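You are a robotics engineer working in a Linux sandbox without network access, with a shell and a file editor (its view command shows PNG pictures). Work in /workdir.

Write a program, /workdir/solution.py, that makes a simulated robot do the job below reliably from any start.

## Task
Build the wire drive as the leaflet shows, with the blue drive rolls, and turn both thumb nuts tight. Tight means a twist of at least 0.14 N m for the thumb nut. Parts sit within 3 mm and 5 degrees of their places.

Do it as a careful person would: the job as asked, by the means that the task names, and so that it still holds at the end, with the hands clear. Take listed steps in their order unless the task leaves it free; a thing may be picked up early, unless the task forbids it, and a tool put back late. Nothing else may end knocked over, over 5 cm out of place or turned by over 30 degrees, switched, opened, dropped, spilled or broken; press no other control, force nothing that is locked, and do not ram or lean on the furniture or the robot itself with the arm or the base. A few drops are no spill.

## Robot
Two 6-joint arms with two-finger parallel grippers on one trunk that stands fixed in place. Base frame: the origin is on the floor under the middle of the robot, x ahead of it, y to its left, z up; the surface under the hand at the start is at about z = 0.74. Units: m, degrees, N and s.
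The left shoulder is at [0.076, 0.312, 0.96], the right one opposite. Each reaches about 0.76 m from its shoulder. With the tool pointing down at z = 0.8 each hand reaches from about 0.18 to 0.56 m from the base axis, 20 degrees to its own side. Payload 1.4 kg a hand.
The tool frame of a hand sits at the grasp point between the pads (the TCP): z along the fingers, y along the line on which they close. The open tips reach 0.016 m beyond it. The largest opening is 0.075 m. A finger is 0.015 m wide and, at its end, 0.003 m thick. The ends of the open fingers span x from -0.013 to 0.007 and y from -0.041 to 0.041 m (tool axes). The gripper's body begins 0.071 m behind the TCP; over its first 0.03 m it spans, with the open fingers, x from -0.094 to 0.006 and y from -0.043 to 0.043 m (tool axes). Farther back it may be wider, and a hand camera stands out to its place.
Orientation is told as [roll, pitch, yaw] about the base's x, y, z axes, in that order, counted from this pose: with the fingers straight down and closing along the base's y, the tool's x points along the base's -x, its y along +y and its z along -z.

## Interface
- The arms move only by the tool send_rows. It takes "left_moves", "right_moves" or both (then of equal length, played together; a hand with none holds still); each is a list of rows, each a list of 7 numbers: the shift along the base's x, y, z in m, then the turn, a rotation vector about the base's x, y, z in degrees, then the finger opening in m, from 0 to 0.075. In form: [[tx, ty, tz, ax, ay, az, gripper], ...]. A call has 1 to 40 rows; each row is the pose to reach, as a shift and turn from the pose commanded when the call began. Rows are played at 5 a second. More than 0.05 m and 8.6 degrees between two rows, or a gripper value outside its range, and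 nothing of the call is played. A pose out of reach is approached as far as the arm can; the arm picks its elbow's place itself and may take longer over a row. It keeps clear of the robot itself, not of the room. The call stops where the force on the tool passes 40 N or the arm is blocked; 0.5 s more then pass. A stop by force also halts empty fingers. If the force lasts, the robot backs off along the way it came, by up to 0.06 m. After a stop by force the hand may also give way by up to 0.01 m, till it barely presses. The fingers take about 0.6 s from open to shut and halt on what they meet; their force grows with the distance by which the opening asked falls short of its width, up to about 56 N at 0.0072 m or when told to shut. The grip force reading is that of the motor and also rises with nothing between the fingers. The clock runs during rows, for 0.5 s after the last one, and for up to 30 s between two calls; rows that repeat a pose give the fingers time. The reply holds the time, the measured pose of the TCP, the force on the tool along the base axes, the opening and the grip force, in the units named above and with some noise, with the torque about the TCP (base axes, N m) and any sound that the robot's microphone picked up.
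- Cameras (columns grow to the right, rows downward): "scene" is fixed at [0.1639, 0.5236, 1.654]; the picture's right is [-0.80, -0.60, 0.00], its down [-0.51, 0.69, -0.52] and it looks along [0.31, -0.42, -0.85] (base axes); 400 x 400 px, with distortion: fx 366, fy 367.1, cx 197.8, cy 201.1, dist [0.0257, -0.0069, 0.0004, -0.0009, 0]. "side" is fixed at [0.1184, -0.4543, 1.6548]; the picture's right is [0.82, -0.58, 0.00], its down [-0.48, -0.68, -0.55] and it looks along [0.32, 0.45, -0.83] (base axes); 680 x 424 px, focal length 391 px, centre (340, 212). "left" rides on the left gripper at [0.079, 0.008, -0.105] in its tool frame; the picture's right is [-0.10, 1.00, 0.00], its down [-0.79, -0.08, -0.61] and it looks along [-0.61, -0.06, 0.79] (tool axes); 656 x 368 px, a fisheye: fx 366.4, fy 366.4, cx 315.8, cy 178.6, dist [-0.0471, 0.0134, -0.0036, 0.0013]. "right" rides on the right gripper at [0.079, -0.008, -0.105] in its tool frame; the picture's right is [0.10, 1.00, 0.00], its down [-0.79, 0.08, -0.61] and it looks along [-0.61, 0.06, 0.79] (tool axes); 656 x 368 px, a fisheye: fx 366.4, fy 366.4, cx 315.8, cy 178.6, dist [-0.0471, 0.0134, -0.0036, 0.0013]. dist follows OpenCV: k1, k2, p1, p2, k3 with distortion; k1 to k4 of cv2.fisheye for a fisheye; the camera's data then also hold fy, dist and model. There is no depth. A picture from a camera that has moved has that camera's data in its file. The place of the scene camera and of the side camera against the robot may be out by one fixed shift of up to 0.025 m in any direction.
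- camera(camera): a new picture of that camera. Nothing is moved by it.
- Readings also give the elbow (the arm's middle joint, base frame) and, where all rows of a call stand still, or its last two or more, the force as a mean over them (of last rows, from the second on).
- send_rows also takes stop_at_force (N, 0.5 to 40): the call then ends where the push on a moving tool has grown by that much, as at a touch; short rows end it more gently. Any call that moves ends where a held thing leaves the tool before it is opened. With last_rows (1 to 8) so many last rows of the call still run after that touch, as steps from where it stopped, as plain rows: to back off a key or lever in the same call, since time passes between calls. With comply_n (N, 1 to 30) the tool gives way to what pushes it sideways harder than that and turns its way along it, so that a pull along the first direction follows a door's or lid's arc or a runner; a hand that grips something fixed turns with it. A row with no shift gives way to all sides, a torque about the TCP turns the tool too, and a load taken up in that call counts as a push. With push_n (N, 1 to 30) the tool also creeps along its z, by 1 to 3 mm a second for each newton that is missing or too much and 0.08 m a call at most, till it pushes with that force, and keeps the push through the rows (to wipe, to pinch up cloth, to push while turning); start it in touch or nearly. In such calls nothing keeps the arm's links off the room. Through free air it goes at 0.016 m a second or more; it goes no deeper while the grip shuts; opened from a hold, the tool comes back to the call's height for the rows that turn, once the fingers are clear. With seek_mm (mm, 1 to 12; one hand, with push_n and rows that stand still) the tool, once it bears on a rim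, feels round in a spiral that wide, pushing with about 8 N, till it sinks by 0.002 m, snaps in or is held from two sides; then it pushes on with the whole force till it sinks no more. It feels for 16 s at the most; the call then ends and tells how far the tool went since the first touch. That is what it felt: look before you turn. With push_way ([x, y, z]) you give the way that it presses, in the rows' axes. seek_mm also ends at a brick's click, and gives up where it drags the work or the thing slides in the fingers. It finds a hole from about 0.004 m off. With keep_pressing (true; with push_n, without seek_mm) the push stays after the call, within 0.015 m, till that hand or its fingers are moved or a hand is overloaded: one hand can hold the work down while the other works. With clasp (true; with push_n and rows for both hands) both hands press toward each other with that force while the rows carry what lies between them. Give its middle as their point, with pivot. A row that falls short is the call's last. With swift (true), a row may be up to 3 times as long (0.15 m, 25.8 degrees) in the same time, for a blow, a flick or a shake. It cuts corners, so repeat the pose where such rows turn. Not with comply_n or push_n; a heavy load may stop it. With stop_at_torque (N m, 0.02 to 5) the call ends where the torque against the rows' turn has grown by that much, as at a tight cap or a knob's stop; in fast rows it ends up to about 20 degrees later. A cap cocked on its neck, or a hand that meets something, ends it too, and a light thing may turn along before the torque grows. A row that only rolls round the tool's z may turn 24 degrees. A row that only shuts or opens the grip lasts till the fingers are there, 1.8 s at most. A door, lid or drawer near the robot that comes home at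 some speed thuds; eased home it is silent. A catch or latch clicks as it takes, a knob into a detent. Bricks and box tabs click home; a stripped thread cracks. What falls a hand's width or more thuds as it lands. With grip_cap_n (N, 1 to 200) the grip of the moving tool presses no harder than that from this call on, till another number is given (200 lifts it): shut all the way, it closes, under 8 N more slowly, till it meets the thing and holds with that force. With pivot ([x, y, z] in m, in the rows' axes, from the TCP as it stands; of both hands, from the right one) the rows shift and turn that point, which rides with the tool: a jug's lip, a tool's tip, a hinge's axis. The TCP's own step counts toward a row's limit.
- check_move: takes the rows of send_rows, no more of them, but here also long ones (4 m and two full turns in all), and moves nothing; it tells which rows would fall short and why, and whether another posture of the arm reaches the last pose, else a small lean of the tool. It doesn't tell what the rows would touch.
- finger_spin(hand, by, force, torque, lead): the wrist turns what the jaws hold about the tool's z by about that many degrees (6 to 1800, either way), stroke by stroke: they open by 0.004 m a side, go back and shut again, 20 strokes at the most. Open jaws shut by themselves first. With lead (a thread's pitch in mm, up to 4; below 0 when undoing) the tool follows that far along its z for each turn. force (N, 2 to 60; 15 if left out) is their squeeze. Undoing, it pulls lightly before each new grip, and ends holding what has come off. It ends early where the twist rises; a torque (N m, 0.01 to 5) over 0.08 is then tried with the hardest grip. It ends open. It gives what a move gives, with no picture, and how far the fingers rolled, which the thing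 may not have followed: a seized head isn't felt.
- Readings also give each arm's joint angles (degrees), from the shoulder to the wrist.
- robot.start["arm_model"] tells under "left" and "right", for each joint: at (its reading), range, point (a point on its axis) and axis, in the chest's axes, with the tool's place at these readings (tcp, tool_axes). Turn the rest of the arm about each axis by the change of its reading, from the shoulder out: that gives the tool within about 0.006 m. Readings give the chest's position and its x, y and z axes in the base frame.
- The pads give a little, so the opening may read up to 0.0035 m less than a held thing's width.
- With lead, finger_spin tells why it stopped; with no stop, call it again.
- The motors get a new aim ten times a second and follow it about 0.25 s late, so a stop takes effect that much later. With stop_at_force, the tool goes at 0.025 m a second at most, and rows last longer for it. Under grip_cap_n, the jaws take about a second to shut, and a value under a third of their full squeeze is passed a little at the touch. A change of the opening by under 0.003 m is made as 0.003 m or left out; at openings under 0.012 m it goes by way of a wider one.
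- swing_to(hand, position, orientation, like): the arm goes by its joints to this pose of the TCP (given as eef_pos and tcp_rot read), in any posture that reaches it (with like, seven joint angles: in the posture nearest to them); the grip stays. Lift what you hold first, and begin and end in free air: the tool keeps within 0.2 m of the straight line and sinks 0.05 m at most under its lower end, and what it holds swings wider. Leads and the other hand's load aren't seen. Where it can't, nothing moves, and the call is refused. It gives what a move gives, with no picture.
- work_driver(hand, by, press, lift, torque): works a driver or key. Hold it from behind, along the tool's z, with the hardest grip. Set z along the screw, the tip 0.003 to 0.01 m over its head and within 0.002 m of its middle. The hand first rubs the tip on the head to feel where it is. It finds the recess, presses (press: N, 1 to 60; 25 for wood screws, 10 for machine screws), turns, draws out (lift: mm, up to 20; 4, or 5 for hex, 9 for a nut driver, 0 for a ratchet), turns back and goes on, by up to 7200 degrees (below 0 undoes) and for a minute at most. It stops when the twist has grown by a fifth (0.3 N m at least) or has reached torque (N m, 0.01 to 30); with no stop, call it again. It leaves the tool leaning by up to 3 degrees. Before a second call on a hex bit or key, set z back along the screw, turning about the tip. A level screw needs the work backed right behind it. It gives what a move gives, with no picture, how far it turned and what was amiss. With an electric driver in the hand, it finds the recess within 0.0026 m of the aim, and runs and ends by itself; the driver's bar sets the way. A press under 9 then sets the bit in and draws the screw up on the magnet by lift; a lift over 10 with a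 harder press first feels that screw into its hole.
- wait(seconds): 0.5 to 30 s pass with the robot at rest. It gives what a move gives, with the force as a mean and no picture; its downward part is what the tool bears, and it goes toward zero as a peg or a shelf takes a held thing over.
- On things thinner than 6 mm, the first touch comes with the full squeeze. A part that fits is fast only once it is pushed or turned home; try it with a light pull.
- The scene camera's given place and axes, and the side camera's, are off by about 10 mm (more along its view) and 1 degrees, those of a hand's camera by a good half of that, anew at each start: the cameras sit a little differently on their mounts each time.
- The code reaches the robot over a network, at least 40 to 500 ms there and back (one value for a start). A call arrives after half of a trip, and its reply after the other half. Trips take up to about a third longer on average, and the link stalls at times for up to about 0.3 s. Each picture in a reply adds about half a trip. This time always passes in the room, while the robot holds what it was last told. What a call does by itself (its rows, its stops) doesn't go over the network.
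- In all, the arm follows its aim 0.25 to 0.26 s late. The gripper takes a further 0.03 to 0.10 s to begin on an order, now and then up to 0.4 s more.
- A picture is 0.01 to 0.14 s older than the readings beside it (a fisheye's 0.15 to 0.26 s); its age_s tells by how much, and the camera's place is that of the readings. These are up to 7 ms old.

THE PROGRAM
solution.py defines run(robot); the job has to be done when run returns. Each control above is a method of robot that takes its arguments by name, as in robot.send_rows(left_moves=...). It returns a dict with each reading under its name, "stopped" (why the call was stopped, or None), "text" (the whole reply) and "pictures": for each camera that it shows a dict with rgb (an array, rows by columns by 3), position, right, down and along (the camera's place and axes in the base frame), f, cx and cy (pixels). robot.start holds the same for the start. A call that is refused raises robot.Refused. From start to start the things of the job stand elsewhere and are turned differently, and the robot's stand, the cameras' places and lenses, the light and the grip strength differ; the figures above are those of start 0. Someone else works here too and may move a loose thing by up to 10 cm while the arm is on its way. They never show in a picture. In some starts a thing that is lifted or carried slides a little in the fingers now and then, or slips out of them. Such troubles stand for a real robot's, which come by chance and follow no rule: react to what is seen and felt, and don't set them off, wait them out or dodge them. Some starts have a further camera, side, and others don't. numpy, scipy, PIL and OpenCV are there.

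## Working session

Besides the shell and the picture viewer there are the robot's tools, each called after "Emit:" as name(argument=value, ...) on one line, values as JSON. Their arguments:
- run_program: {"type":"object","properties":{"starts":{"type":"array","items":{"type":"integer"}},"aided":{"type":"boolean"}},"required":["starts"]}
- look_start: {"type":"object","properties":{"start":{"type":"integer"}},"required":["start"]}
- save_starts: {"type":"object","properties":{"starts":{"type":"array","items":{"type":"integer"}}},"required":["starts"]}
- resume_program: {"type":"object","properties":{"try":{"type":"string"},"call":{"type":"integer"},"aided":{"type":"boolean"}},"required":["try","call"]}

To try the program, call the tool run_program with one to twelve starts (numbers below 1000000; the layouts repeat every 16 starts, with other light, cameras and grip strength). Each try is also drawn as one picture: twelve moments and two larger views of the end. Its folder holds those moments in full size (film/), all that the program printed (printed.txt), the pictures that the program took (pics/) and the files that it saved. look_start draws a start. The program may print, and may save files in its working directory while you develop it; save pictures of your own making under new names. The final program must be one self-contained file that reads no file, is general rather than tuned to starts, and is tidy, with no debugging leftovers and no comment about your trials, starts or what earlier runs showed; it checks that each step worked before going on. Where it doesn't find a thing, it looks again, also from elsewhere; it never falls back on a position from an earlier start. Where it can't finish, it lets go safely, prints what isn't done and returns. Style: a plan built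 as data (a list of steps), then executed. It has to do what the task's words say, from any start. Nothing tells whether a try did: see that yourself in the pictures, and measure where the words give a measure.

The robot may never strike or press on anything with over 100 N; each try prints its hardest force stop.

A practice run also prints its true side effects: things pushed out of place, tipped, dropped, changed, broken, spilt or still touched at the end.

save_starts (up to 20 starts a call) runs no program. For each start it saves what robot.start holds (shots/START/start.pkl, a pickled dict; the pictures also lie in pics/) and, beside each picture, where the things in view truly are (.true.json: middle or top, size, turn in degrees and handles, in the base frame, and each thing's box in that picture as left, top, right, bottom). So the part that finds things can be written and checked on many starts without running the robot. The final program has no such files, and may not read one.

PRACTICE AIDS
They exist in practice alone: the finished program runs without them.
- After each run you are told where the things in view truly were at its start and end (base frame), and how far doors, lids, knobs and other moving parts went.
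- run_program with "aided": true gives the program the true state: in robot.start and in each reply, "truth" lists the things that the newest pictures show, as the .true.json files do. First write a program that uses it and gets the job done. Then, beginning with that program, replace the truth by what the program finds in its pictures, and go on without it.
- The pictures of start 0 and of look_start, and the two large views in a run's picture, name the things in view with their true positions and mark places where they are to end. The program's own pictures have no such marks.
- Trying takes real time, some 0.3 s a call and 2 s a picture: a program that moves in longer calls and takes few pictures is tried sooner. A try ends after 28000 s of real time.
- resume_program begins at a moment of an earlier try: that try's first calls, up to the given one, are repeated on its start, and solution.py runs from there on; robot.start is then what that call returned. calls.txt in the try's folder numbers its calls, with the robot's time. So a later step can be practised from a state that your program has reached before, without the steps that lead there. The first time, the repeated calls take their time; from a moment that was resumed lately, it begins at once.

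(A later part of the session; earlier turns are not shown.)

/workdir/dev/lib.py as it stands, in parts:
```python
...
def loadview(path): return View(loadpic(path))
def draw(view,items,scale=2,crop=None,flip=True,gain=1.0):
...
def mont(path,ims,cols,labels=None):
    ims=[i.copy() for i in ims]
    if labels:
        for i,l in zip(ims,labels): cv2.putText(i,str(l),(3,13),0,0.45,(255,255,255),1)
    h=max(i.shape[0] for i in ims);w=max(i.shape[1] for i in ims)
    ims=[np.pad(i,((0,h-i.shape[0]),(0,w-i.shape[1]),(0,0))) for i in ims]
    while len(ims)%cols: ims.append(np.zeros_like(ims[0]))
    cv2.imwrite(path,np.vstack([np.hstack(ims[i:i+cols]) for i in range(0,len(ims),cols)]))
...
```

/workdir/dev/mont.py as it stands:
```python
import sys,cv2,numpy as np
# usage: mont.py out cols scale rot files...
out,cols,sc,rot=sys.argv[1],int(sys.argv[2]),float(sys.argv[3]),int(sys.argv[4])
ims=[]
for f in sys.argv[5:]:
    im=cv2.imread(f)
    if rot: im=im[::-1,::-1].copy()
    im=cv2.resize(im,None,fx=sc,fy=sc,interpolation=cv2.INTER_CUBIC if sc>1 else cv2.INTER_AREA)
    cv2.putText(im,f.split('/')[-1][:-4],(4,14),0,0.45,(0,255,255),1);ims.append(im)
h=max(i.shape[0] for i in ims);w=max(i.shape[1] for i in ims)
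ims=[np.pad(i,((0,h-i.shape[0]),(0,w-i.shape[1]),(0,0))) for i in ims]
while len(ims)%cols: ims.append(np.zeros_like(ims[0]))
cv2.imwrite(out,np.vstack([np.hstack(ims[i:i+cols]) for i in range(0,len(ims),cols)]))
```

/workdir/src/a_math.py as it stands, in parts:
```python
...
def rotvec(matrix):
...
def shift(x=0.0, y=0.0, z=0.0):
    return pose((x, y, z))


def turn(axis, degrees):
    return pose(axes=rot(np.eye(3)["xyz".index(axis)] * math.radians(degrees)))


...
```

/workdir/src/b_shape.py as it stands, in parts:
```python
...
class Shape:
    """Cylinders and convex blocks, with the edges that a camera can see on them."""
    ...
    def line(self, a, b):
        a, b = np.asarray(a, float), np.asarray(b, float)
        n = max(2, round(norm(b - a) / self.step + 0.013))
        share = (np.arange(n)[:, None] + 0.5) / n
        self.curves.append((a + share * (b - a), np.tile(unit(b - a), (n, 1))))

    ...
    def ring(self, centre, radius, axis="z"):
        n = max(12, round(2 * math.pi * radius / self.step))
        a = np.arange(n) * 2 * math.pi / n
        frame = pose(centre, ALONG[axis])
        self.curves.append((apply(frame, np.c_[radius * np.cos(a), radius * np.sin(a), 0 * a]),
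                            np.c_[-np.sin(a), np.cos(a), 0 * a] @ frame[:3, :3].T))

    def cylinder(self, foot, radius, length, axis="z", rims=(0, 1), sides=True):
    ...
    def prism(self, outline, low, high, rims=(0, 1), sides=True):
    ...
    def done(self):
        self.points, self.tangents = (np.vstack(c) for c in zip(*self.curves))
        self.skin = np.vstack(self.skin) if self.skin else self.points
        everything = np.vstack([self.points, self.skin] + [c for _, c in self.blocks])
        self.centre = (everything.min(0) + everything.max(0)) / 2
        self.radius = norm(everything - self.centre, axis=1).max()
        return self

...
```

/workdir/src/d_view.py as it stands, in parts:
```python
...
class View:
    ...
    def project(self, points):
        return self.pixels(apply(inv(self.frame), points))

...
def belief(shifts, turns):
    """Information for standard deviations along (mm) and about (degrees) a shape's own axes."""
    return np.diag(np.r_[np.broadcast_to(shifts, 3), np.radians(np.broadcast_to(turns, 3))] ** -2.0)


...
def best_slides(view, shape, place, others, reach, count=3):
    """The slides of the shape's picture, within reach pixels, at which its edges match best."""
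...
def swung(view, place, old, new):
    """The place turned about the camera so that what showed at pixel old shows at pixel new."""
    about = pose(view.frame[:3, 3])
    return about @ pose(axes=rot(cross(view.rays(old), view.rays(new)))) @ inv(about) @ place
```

```bash
cd /workdir && ls runs/004_start1/pics | head -60 | tr '\n' ' '; echo; ls runs/005_start1/pics/*.png | xargs -n1 basename | tr '\n' ' '; ls v; cat tools_list.py; cat shots/1/pics/000_side.true.json | head -c 2500
```

```text
000_left.json 000_left.png 000_right.json 000_right.png 000_scene.json 000_scene.png 000_side.json 000_side.png 004_left.json 004_left.png 006_left.json 006_left.png 009_left.json 009_left.png 011_left.json 011_left.png 013_left.json 013_left.png 016_left.json 016_left.png 018_left.json 018_left.png 023_left.json 023_left.png 025_left.json 025_left.png 028_left.json 028_left.png 030_left.json 030_left.png 032_left.json 032_left.png 035_left.json 035_left.png 037_left.json 037_left.png 042_left.json 042_left.png 044_left.json 044_left.png 047_left.json 047_left.png 049_left.json 049_left.png 051_left.json 051_left.png 054_left.json 054_left.png 056_left.json 056_left.png 
000_left.png 000_right.png 000_scene.png 000_side.png 004_left.png 006_left.png 009_left.png 011_left.png 014_left.png 016_left.png 019_left.png 021_left.png 024_left.png 026_left.png 029_left.png 031_left.png 034_left.png 036_left.png 040_left.png 043_left.png 045_left.png 048_left.png 052_left.png 054_left.png 057_left.png 060_left.png 064_left.png 066_left.png 069_left.png 072_left.png 076_left.png 078_left.png 080_left.png 083_left.png 085_left.png 089_left.png 092_left.png 094_left.png 096_left.png 099_left.png 104_right.png 107_right.png 109_right.png 111_right.png 114_right.png 118_right.png 120_right.png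 122_right.png 125_right.png 128_right.png 130_right.png 133_right.png 135_right.png 139_right.png 141_right.png 143_right.png 146_right.png 148_right.png a.png
b.png
c.png
import json,glob,pickle,numpy as np
for s in range(16):
    th={}
    for f in glob.glob(f'shots/{s}/pics/*.true.json'):
        for t in json.load(open(f))['things']:
            th[(t['name'],tuple(t['centre']))]=t
    d=pickle.load(open(f'shots/{s}/start.pkl','rb'))
    print('---',s,list(d['pictures']),d['chest position'],d['left_eef_pos'],d['right_eef_pos'])
    for c in ('scene','side'):
        if c in d['pictures']:
            p=d['pictures'][c];print('   ',c,p['position'],p['along'],p['f'],p['rgb'].shape)
    for k in sorted(th):
        t=th[k];print('  ',t['name'],t['centre'],t['size'],t['yaw'],t['tilt'],t['foot_top_z'], [x for x in t if x not in('name','centre','size','yaw','tilt','foot_top_z','box')])
{"time_s": 0.0, "things": [{"name": "small gear", "centre": [0.353, 0.11, 0.749], "size": [0.025, 0.025, 0.018], "yaw": -75.0, "tilt": 0, "foot_top_z": [0.74, 0.758], "box": [382, 278, 396, 292]}, {"name": "large gear", "centre": [0.493, 0.162, 0.75], "size": [0.04, 0.04, 0.02], "yaw": -62.0, "tilt": 0, "foot_top_z": [0.74, 0.76], "box": [308, 271, 328, 291]}, {"name": "drive roll", "centre": [0.557, -0.055, 0.746], "size": [0.04, 0.04, 0.012], "yaw": -105.0, "tilt": 0, "foot_top_z": [0.74, 0.752]}, {"name": "left-hand pressure arm", "centre": [0.543, 0.388, 0.761], "size": [0.076, 0.056, 0.042], "yaw": -70.0, "tilt": 0, "foot_top_z": [0.74, 0.782], "box": [222, 345, 257, 392]}, {"name": "tensioner", "centre": [0.622, -0.127, 0.752], "size": [0.023, 0.075, 0.024], "yaw": -85.0, "tilt": 0, "foot_top_z": [0.74, 0.764], "box": [305, 159, 335, 175]}, {"name": "large gear", "centre": [0.333, 0.271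, 0.75], "size": [0.04, 0.04, 0.02], "yaw": -79.0, "tilt": 0, "foot_top_z": [0.74, 0.76], "box": [375, 359, 381, 367]}, {"name": "drive roll", "centre": [0.531, -0.315, 0.746], "size": [0.04, 0.04, 0.012], "yaw": -105.0, "tilt": 0, "foot_top_z": [0.74, 0.752], "box": [374, 125, 389, 138]}, {"name": "right-hand pressure arm", "centre": [0.599, 0.252, 0.761], "size": [0.076, 0.056, 0.042], "yaw": -116.0, "tilt": 0, "foot_top_z": [0.74, 0.782], "box": [228, 276, 264, 312]}, {"name": "tensioner", "centre": [0.644, -0.227, 0.752], "size": [0.023, 0.075, 0.024], "yaw": -98.0, "tilt": 0, "foot_top_z": [0.74, 0.764], "box": [315, 129, 342, 148]}, {"name": "middle wire guide", "centre": [0.529, 0.22, 0.757], "size": [0.024, 0.014, 0.034], "yaw": -75.0, "tilt": 0, "foot_top_z": [0.74, 0.774], "box": [284, 285, 294, 304]}, {"name": "inlet guide", "centre": [0.49, 0.236, 0.757], "size": [0.043, 0.016, 0.034], "yaw": -96.0, "tilt": 0, "foot_top_z": [0.74, 0.774], "box": [294, 299, 310, 319]}, {"name": "thumb nut", "centre": [0.465, -0.158, 0.747], "size": [0.026, 0.026, 0.015], "yaw": -84.0, "tilt": 0, "foot_top_z": [0.74, 0.755], "box": [378, 173, 390, 185]}, {"name": "thumb nut", "centre": [0.458, -0.293, 0.747], "size": [0.026, 0.026, 0.015], "yaw": -90.0, "tilt": 0, "foot_top_z": [0.74, 0.755], "box": [399, 138, 410, 150]}, {"name": "drive roll", "centre": [0.463, -0.215, 0.746], "size": [0.04, 0.04, 0.012], "yaw": -90.0, "tilt": 0, "foot_top_z": [0.74, 0.752], "box": [385, 157, 401, 171]}]}
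```

View /workdir/start0/pics/000_side.png

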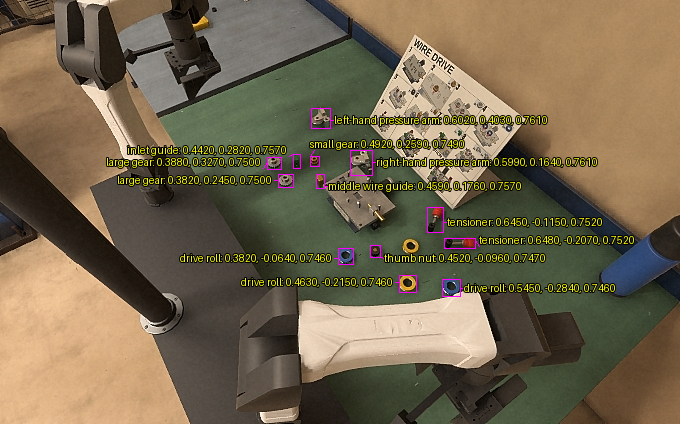

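```bash
cd /workdir && P=runs/004_start1/pics && python3 dev/mont.py v/a.png 2 1.4 1 $P/023_left.png $P/028_left.png $P/032_left.png $P/042_left.png $P/047_left.png $P/054_left.png; P=runs/005_start1/pics;  python3 dev/mont.py v/b.png 3 1 1 $P/040_left.png $P/043_left.png $P/045_left.png $P/048_left.png $P/052_left.png $P/054_left.png $P/057_left.png $P/060_left.png $P/064_left.png $P/066_left.png $P/069_left.png $P/072_left.png
```

```text
(no output)
```

View /workdir/v/a.png

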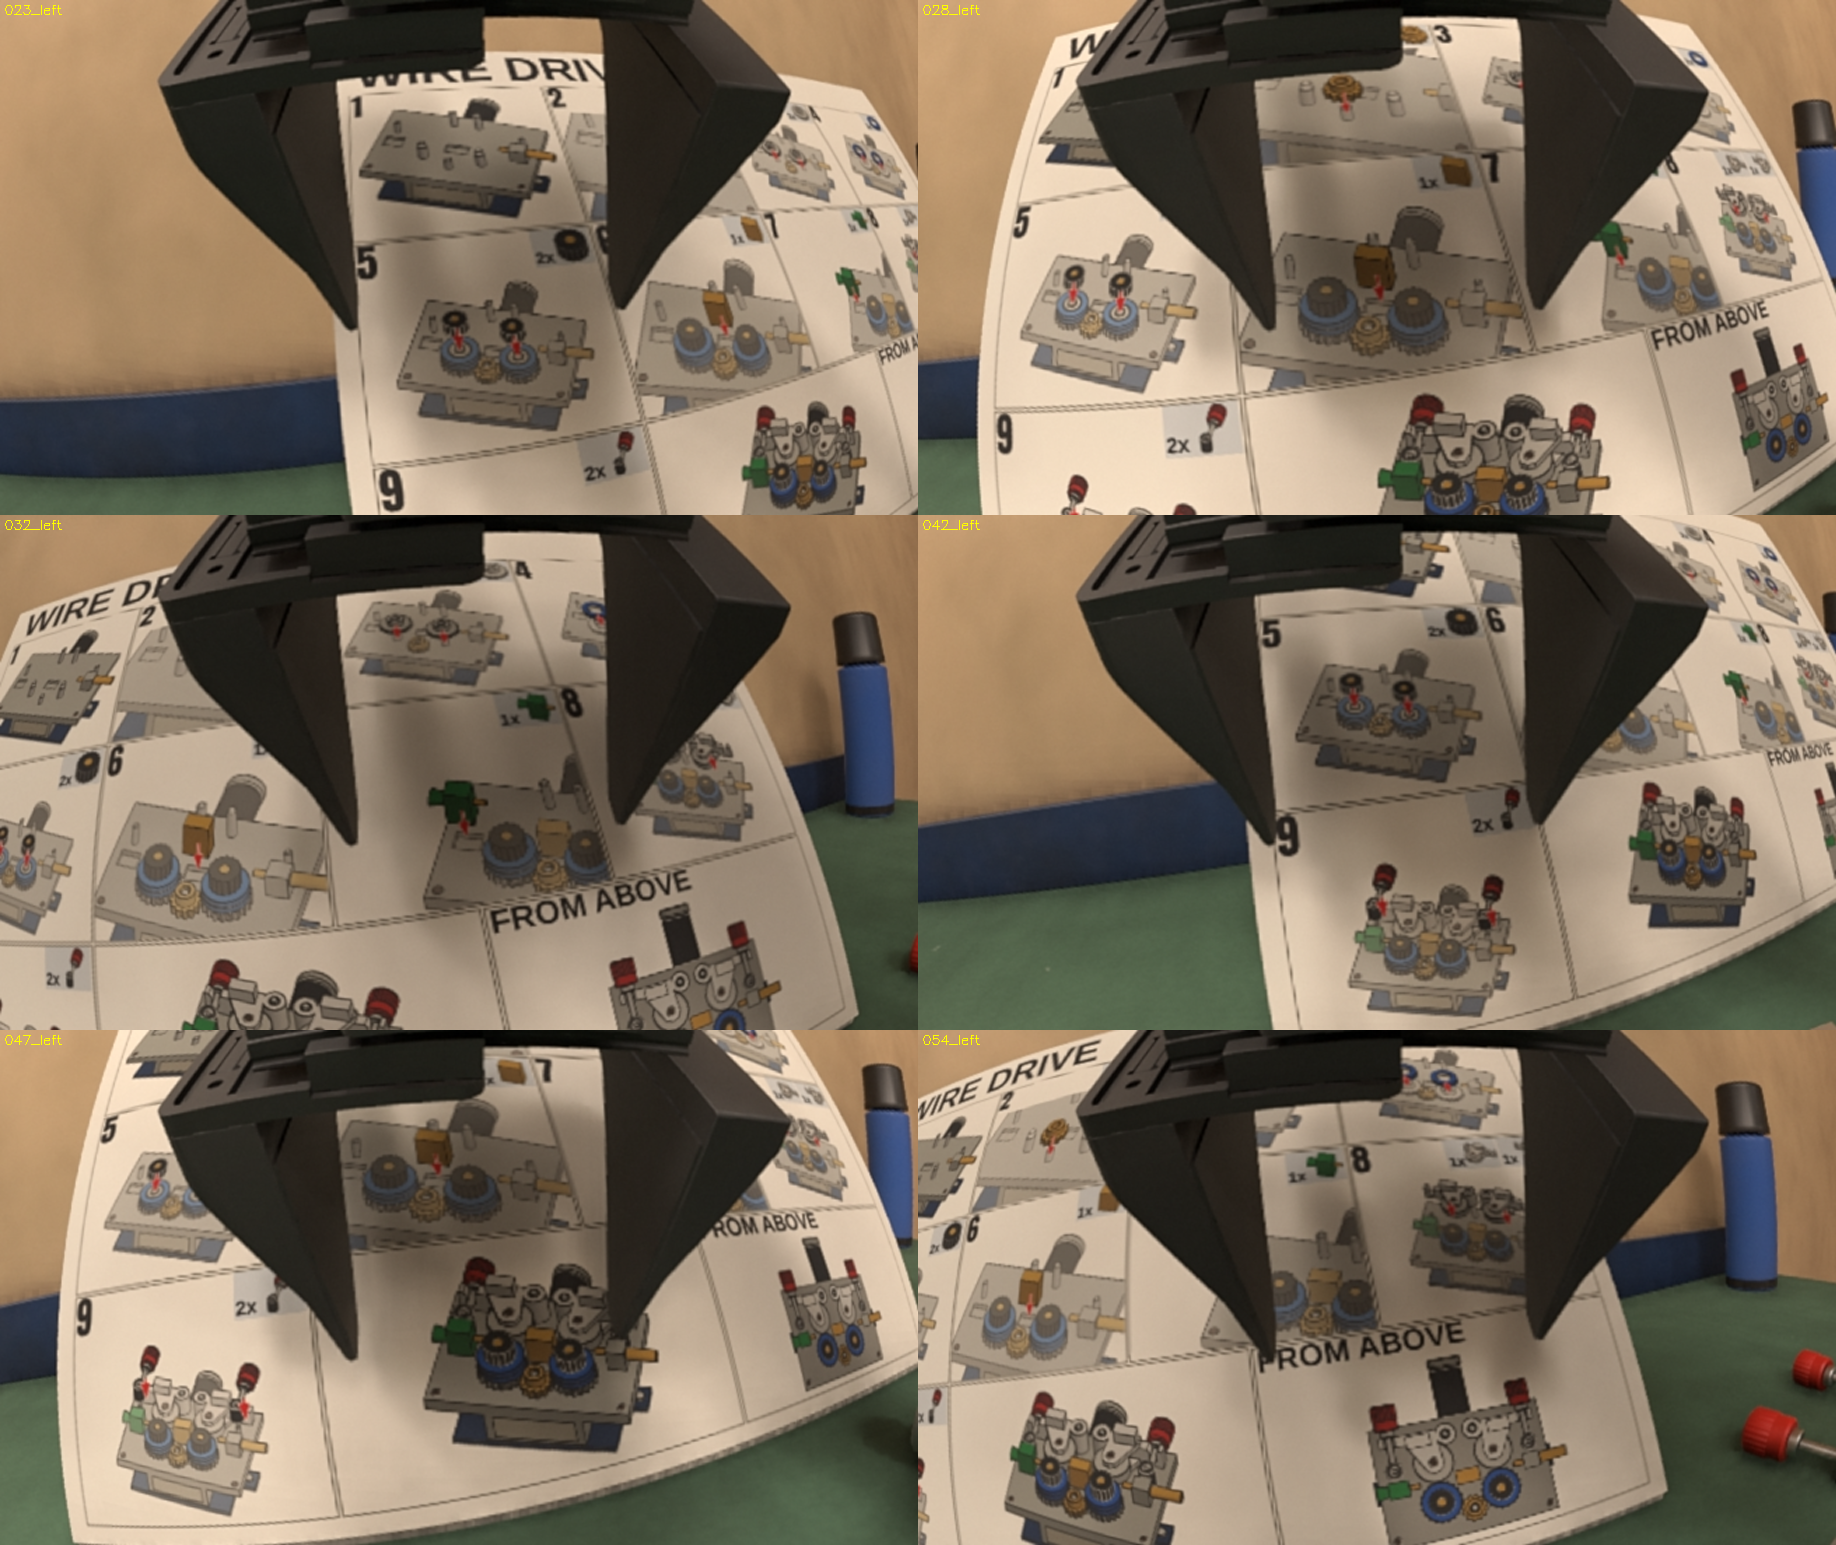

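View /workdir/v/b.png

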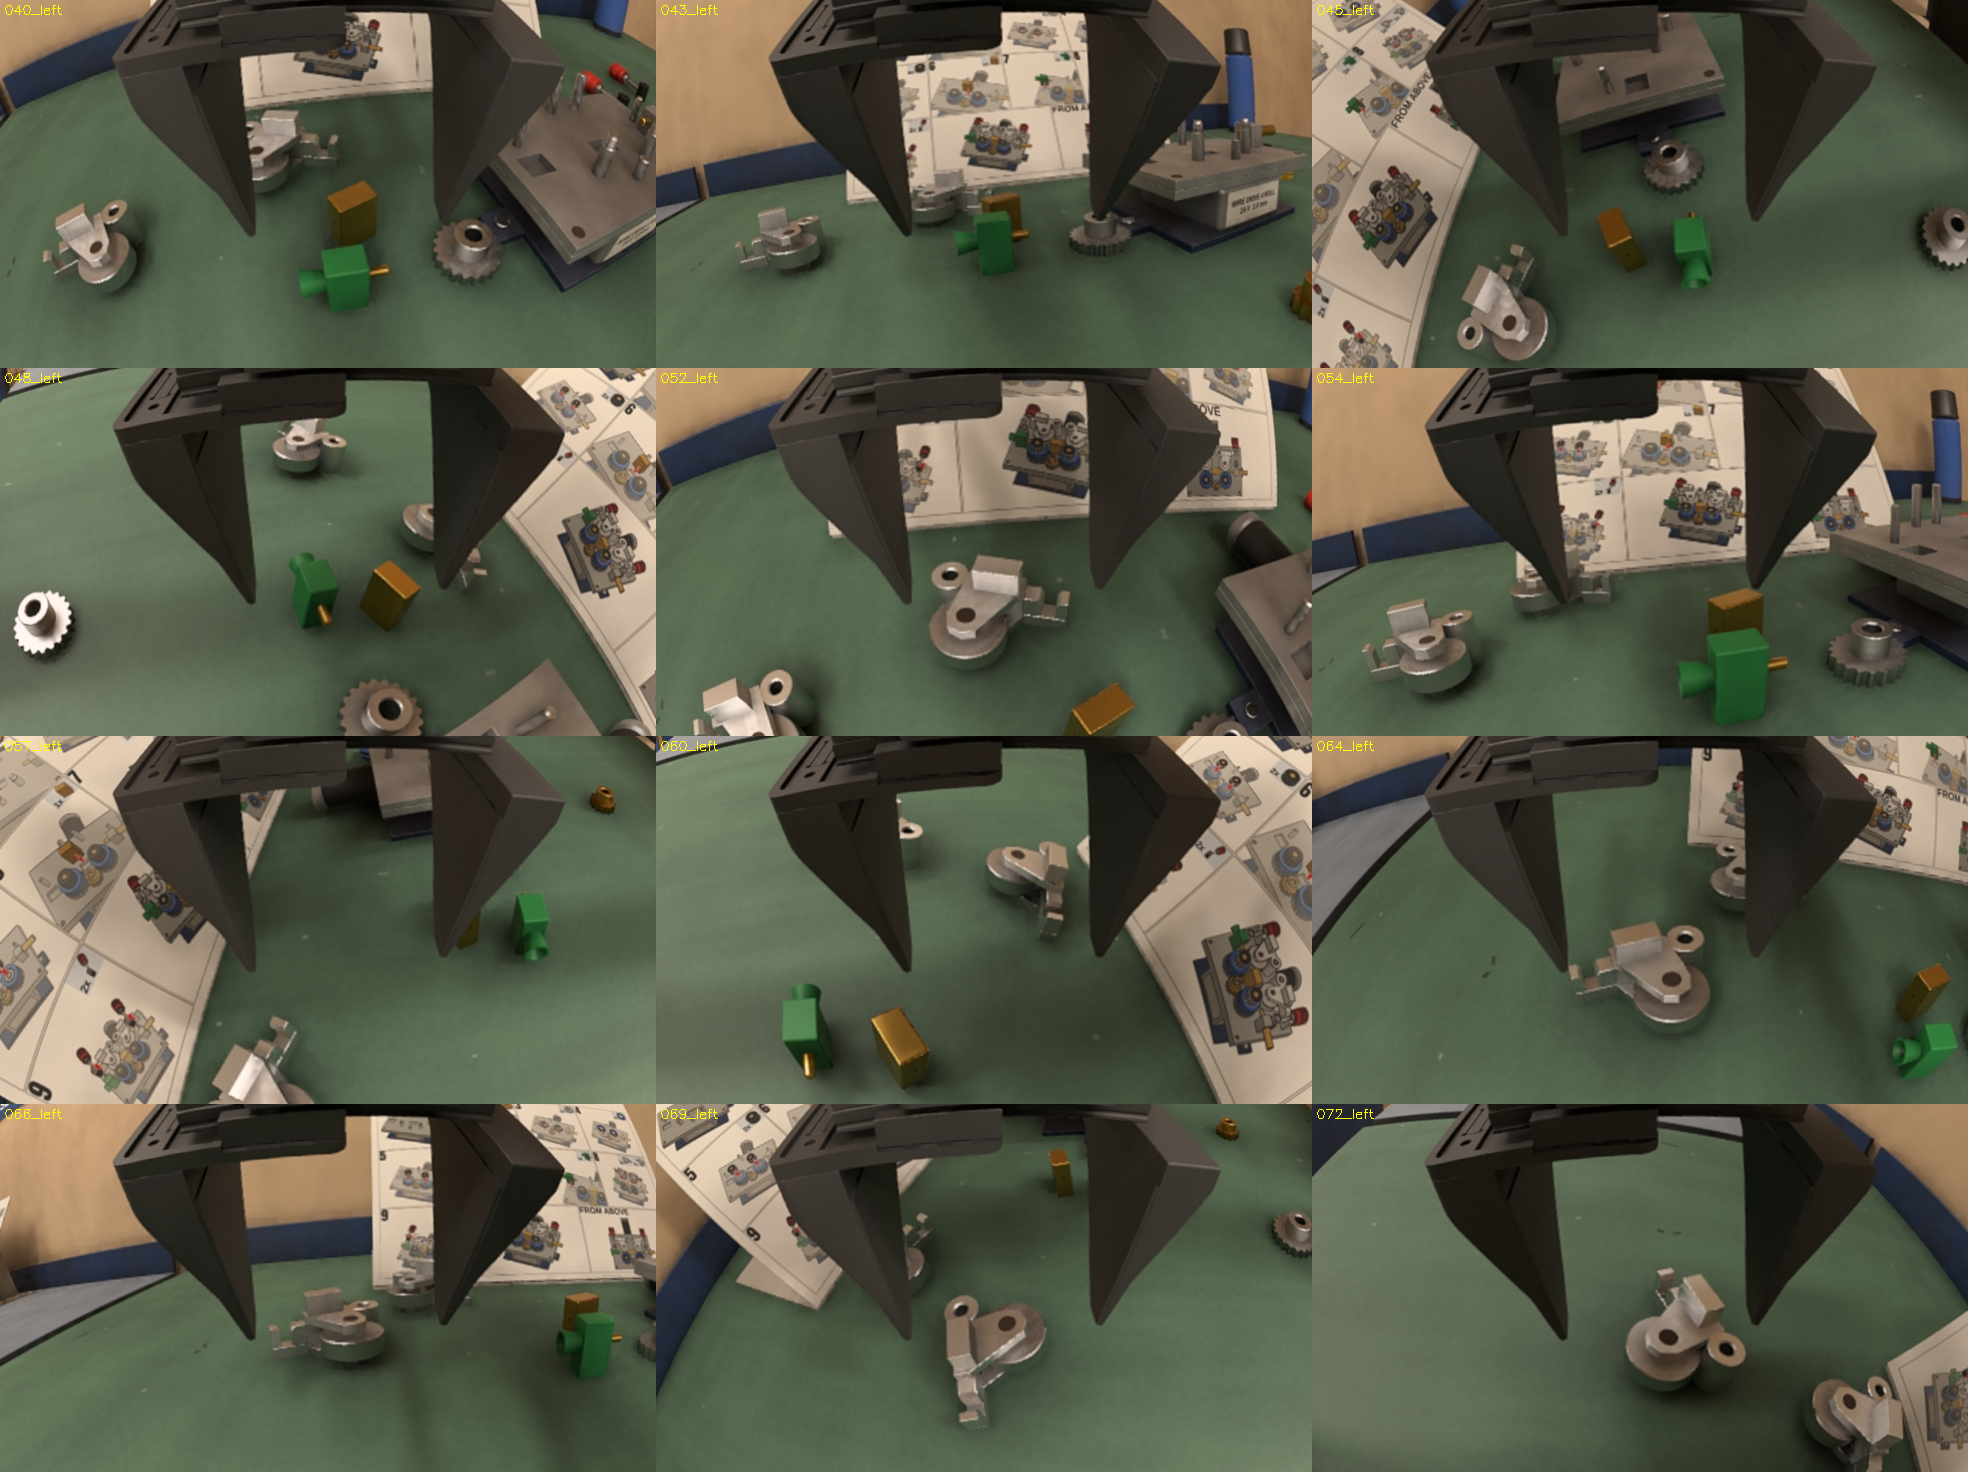

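```bash
cd /workdir && cat > dev/crop.py <<'EOF'
import sys; sys.path.insert(0,'/workdir/dev')
from lib import *
# crop.py out cols scale w h x y z files...
out,cols,sc,w,h=sys.argv[1],int(sys.argv[2]),float(sys.argv[3]),int(sys.argv[4]),int(sys.argv[5])
p=np.array([float(x) for x in sys.argv[6:9]]);ims=[];lab=[]
for f in sys.argv[9:]:
    v=loadview(f[:-4]);c=v.project(p)
    im=cv2.getRectSubPix(v.rgb[:,:,::-1].copy(),(w,h),(float(round(c[0]))+.5,float(round(c[1]))+.5))
    im=np.clip(255*(im/255.*1.15)**0.8,0,255).astype('uint8')
    ims.append(cv2.resize(im[::-1,::-1],None,fx=sc,fy=sc,interpolation=cv2.INTER_LANCZOS4));lab.append(f.split('/')[-1][:-4])
mont(out,ims,cols,lab)
EOF
P=runs/005_start1/pics; python3 dev/crop.py v/a.png 3 3.5 170 150 543 388 761 $P/040_left.png $P/054_left.png $P/064_left.png $P/066_left.png $P/069_left.png $P/072_left.png
python3 dev/mont.py v/b.png 3 1 1 $P/076_left.png $P/080_left.png $P/092_left.png $P/094_left.png $P/118_right.png $P/120_right.png $P/122_right.png $P/125_right.png $P/128_right.png $P/130_right.png $P/139_right.png $P/141_right.png
```

```text
(no output)
```

View /workdir/v/a.png

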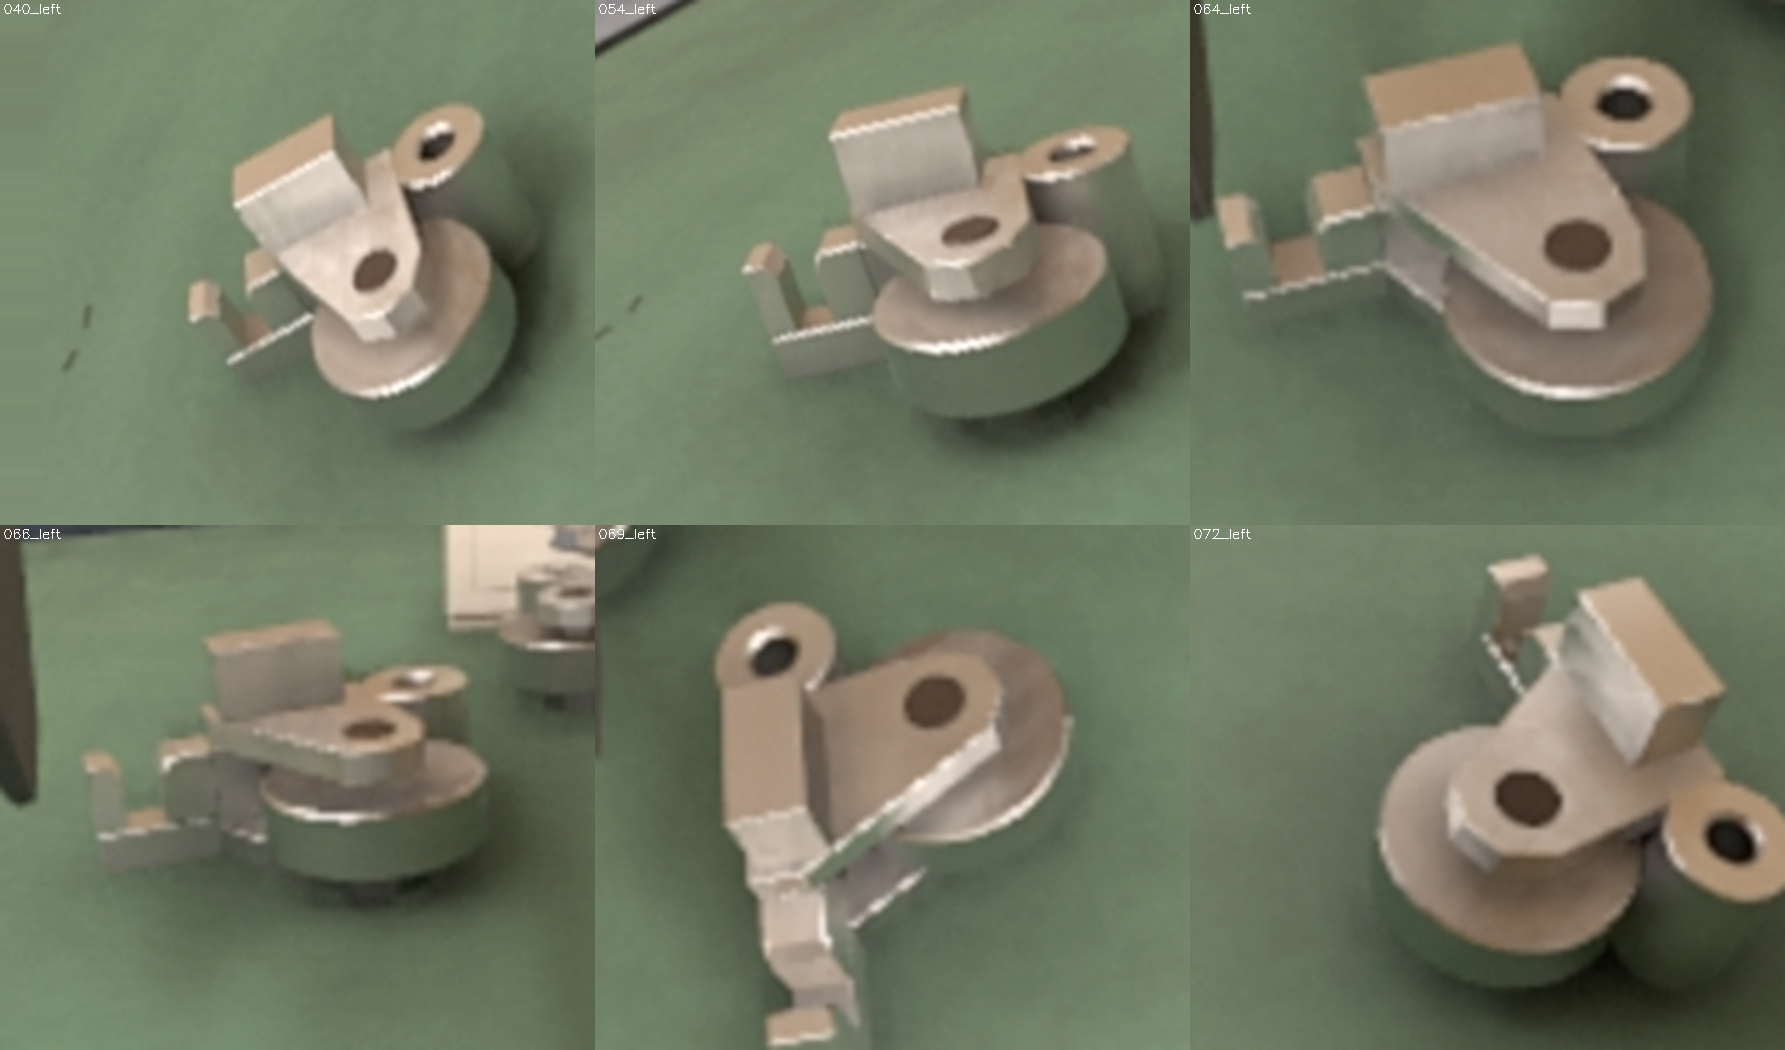

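View /workdir/v/b.png

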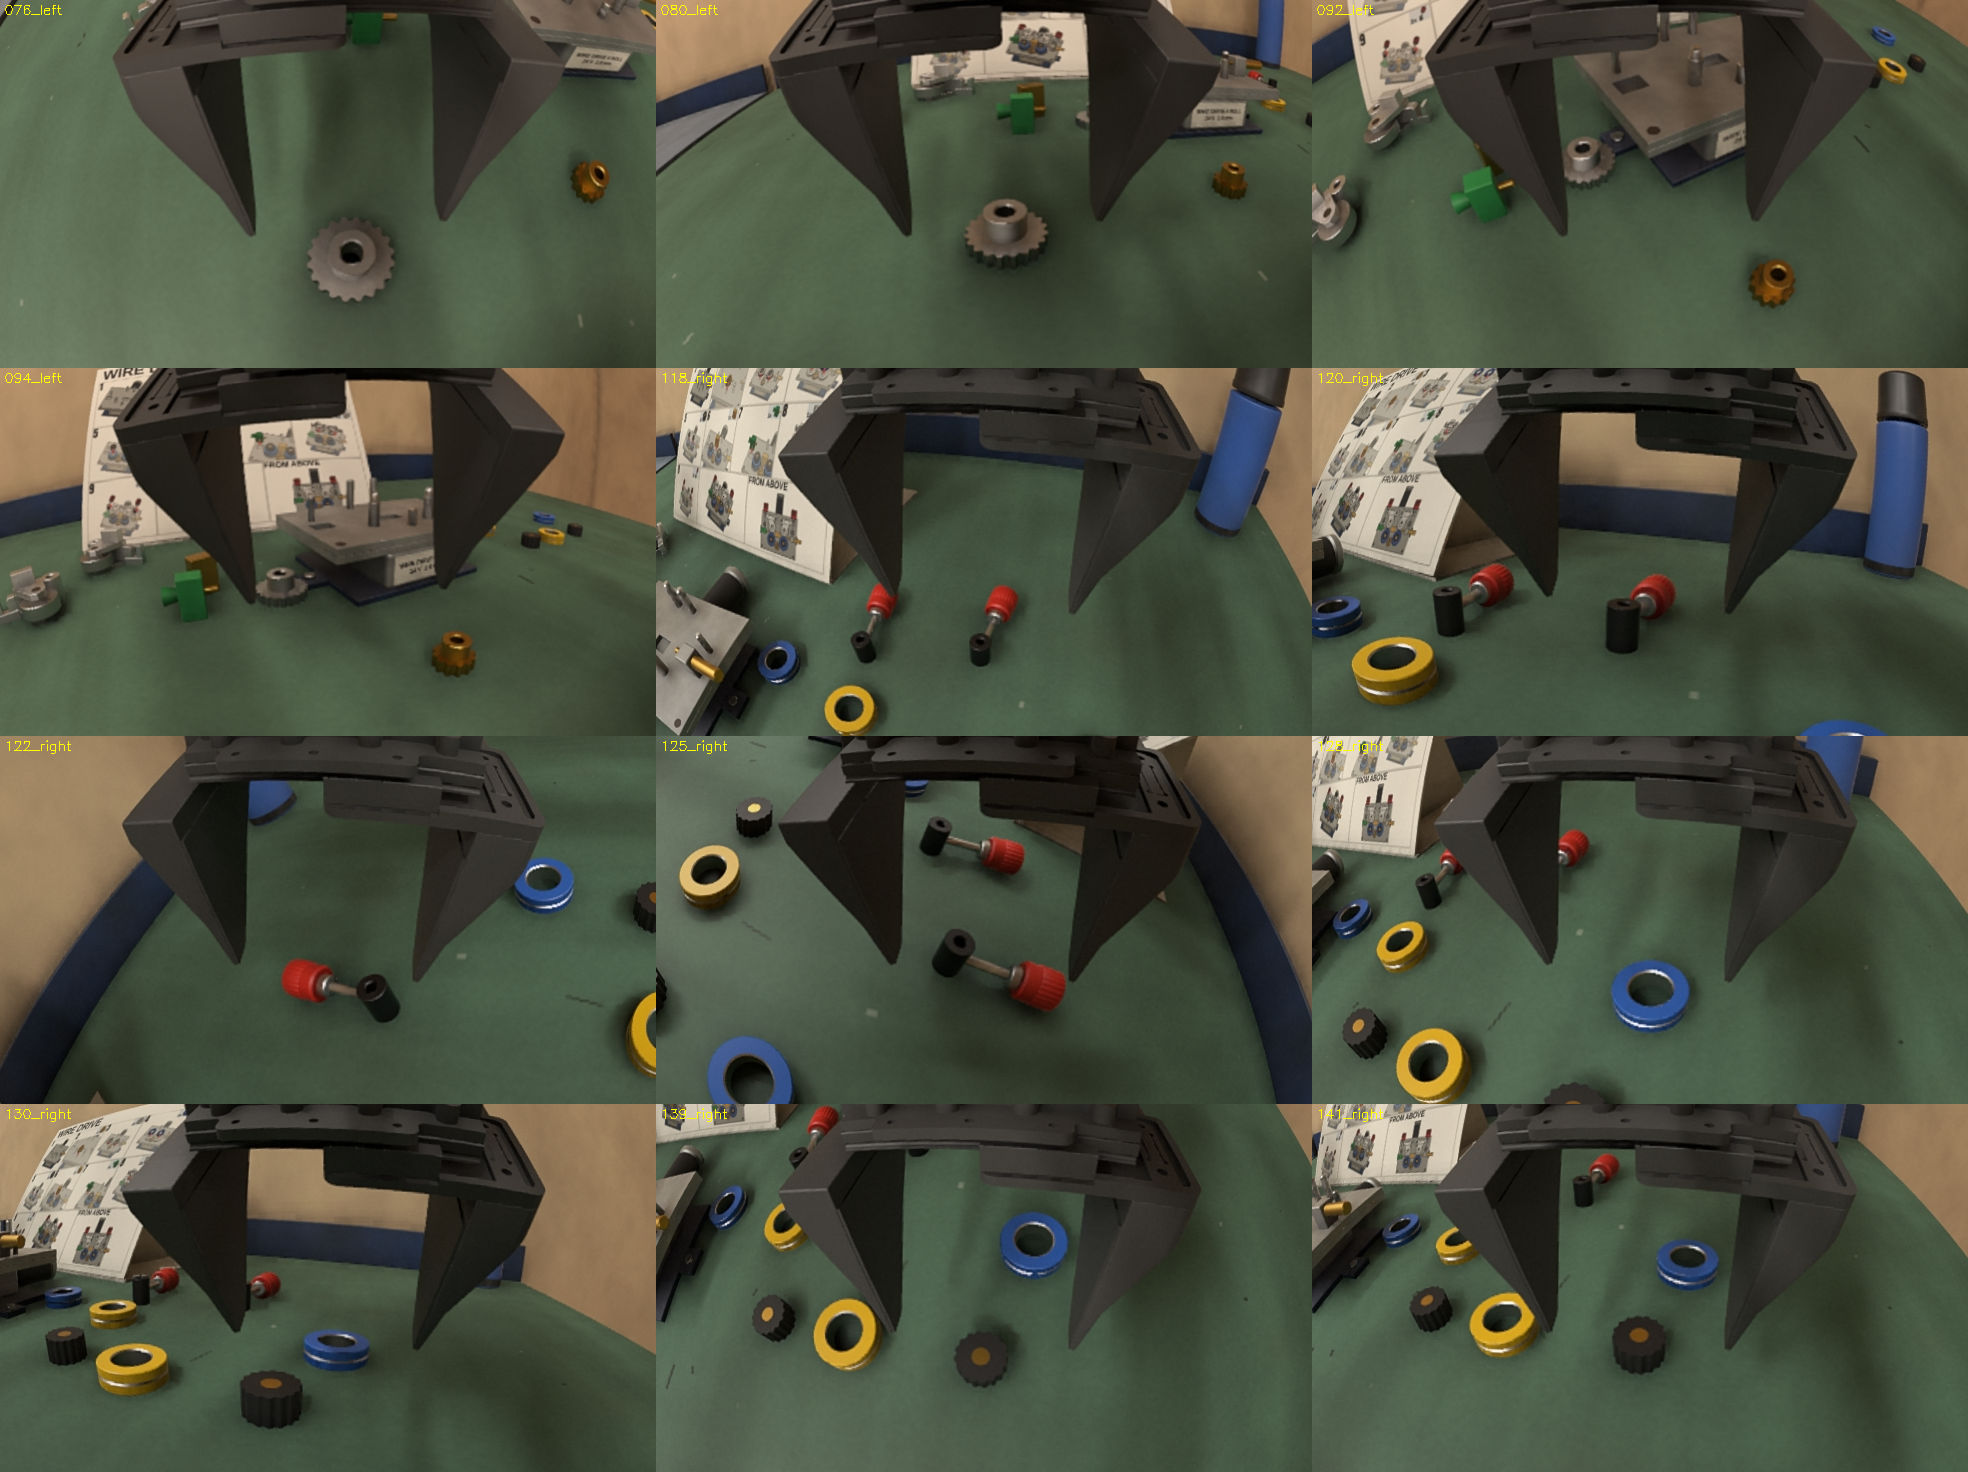

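```bash
cd /workdir && cat > dev/m_arm.py <<'EOF'
import sys; sys.path.insert(0,'/workdir/dev')
from lib import *
P=dict(er=9,eh=30,eb=4.2,ec=5.4,tx0=14,tx1=36,ty0=-4.5,ty1=4.5,th=42,bx0=8,bx1=39,by0=-4.5,by1=4.5,H=30,pz=25,
 rx=16.5,ry=-27,rr=18,r0=8,r1=22,dr=4.5,ax=8.5,ay=-23,bx=9,by=-31,cx=13.5,cy=-35,dx=20,dy=-35,ex=24,ey=-31,fy=-4.5,
 f1=49,f2=60,f3=65,fw0=-4.5,fw1=4.5,fh=22,ff=8,lz=6)
def make(P,k=-1):
    g=type('o',(),P);s=Shape(1.2)
    X=lambda a,b:(k*a,k*b)
    s.cylinder((0,0,0),g.er,g.eh,rims=(1,));s.ring((0,0,g.eh-1),g.eb)
    s.box(X(g.tx0,g.tx1),(g.ty0,g.ty1),(g.H,g.th))
    s.cylinder((k*g.rx,g.ry,g.r0),g.rr,g.r1-g.r0);s.ring((k*g.rx,g.ry,g.H),g.dr)
    o=np.array([(g.bx0,g.by1),(g.ax,g.ay),(g.bx,g.by),(g.cx,g.cy),(g.dx,g.dy),(g.ex,g.ey),(g.bx1,g.fy),(g.bx1,g.by1)])*(k,1)
    s.prism(o,g.pz,g.H,rims=(1,),sides=False)
    s.line((k*g.ex,g.ey,g.pz),(k*g.bx1,g.fy,g.pz));s.line((k*g.ex,g.ey,g.lz),(k*g.bx1,g.fy,g.lz))
    s.prism(o,0,g.lz,rims=(),sides=False)
    s.box(X(g.bx0,g.bx1),(g.by0,g.by1),(0,g.pz),rims=(),sides=False)
    s.box(X(g.bx1,g.f1),(g.fw0,g.fw1),(g.ff,g.fh),rims=(1,))
    s.box(X(g.f2,g.f3),(g.fw0,g.fw1),(g.ff,g.fh),rims=(1,))
    s.box(X(g.bx1,g.f3),(g.fw0,g.fw1),(0,g.ff))
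    return s.done()
def seek(v,S,T0,reach=40,prior=None,yaws=(0,),dzs=(0,)):
    best=None
    for y in yaws:
      for dz in dzs:
        T1=shift(0,0,dz)@T0@turn('z',y)
        for sc,a,b in best_slides(v,S,T1,(),reach):
            f=fit([v],S,swung(v,T1,a,b),belief(8,3) if prior is None else prior,sigmas=(4,3,2,1.4,1,0.8))
            if best is None or f.score>best.score: best=f
    return best
if __name__=='__main__':
    S=make(P);obs=[]
    T0=shift(543,388,740)@turn('z',-70)@shift(29,19,0)
    for n in (40,54,64,66,69,72):
        v=loadview('runs/005_start1/pics/%03d_left'%n);f=seek(v,S,T0,dzs=(-6,0,6))
        print(n,round(f.score,2),f.place[:3,3],np.degrees(rotvec(f.place@inv(T0))));obs.append([v,f.place,()])
    pickle.dump([o[1] for o in obs],open('dev/arm0.pkl','wb'))
    mont('v/a.png',[draw(o[0],[(S,o[1])],3.5,(170,150),gain=1.2) for o in obs],3)
EOF
python3 dev/m_arm.py
```

```text
40 0.34 [562.3  357.02 737.12] [-0.55 -1.49 -1.65]
54 0.3 [581.01 372.33 733.66] [ 0.23 -2.1   0.88]
64 0.27 [570.67 368.98 741.26] [ 0.86 -3.53  0.47]
66 0.25 [578.16 370.41 741.64] [ 0.83 -3.28  0.6 ]
69 0.32 [568.82 366.98 738.84] [-2.82 -2.56 -1.27]
72 0.27 [575.76 371.65 744.92] [ 0.09 -3.99  0.36]
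```

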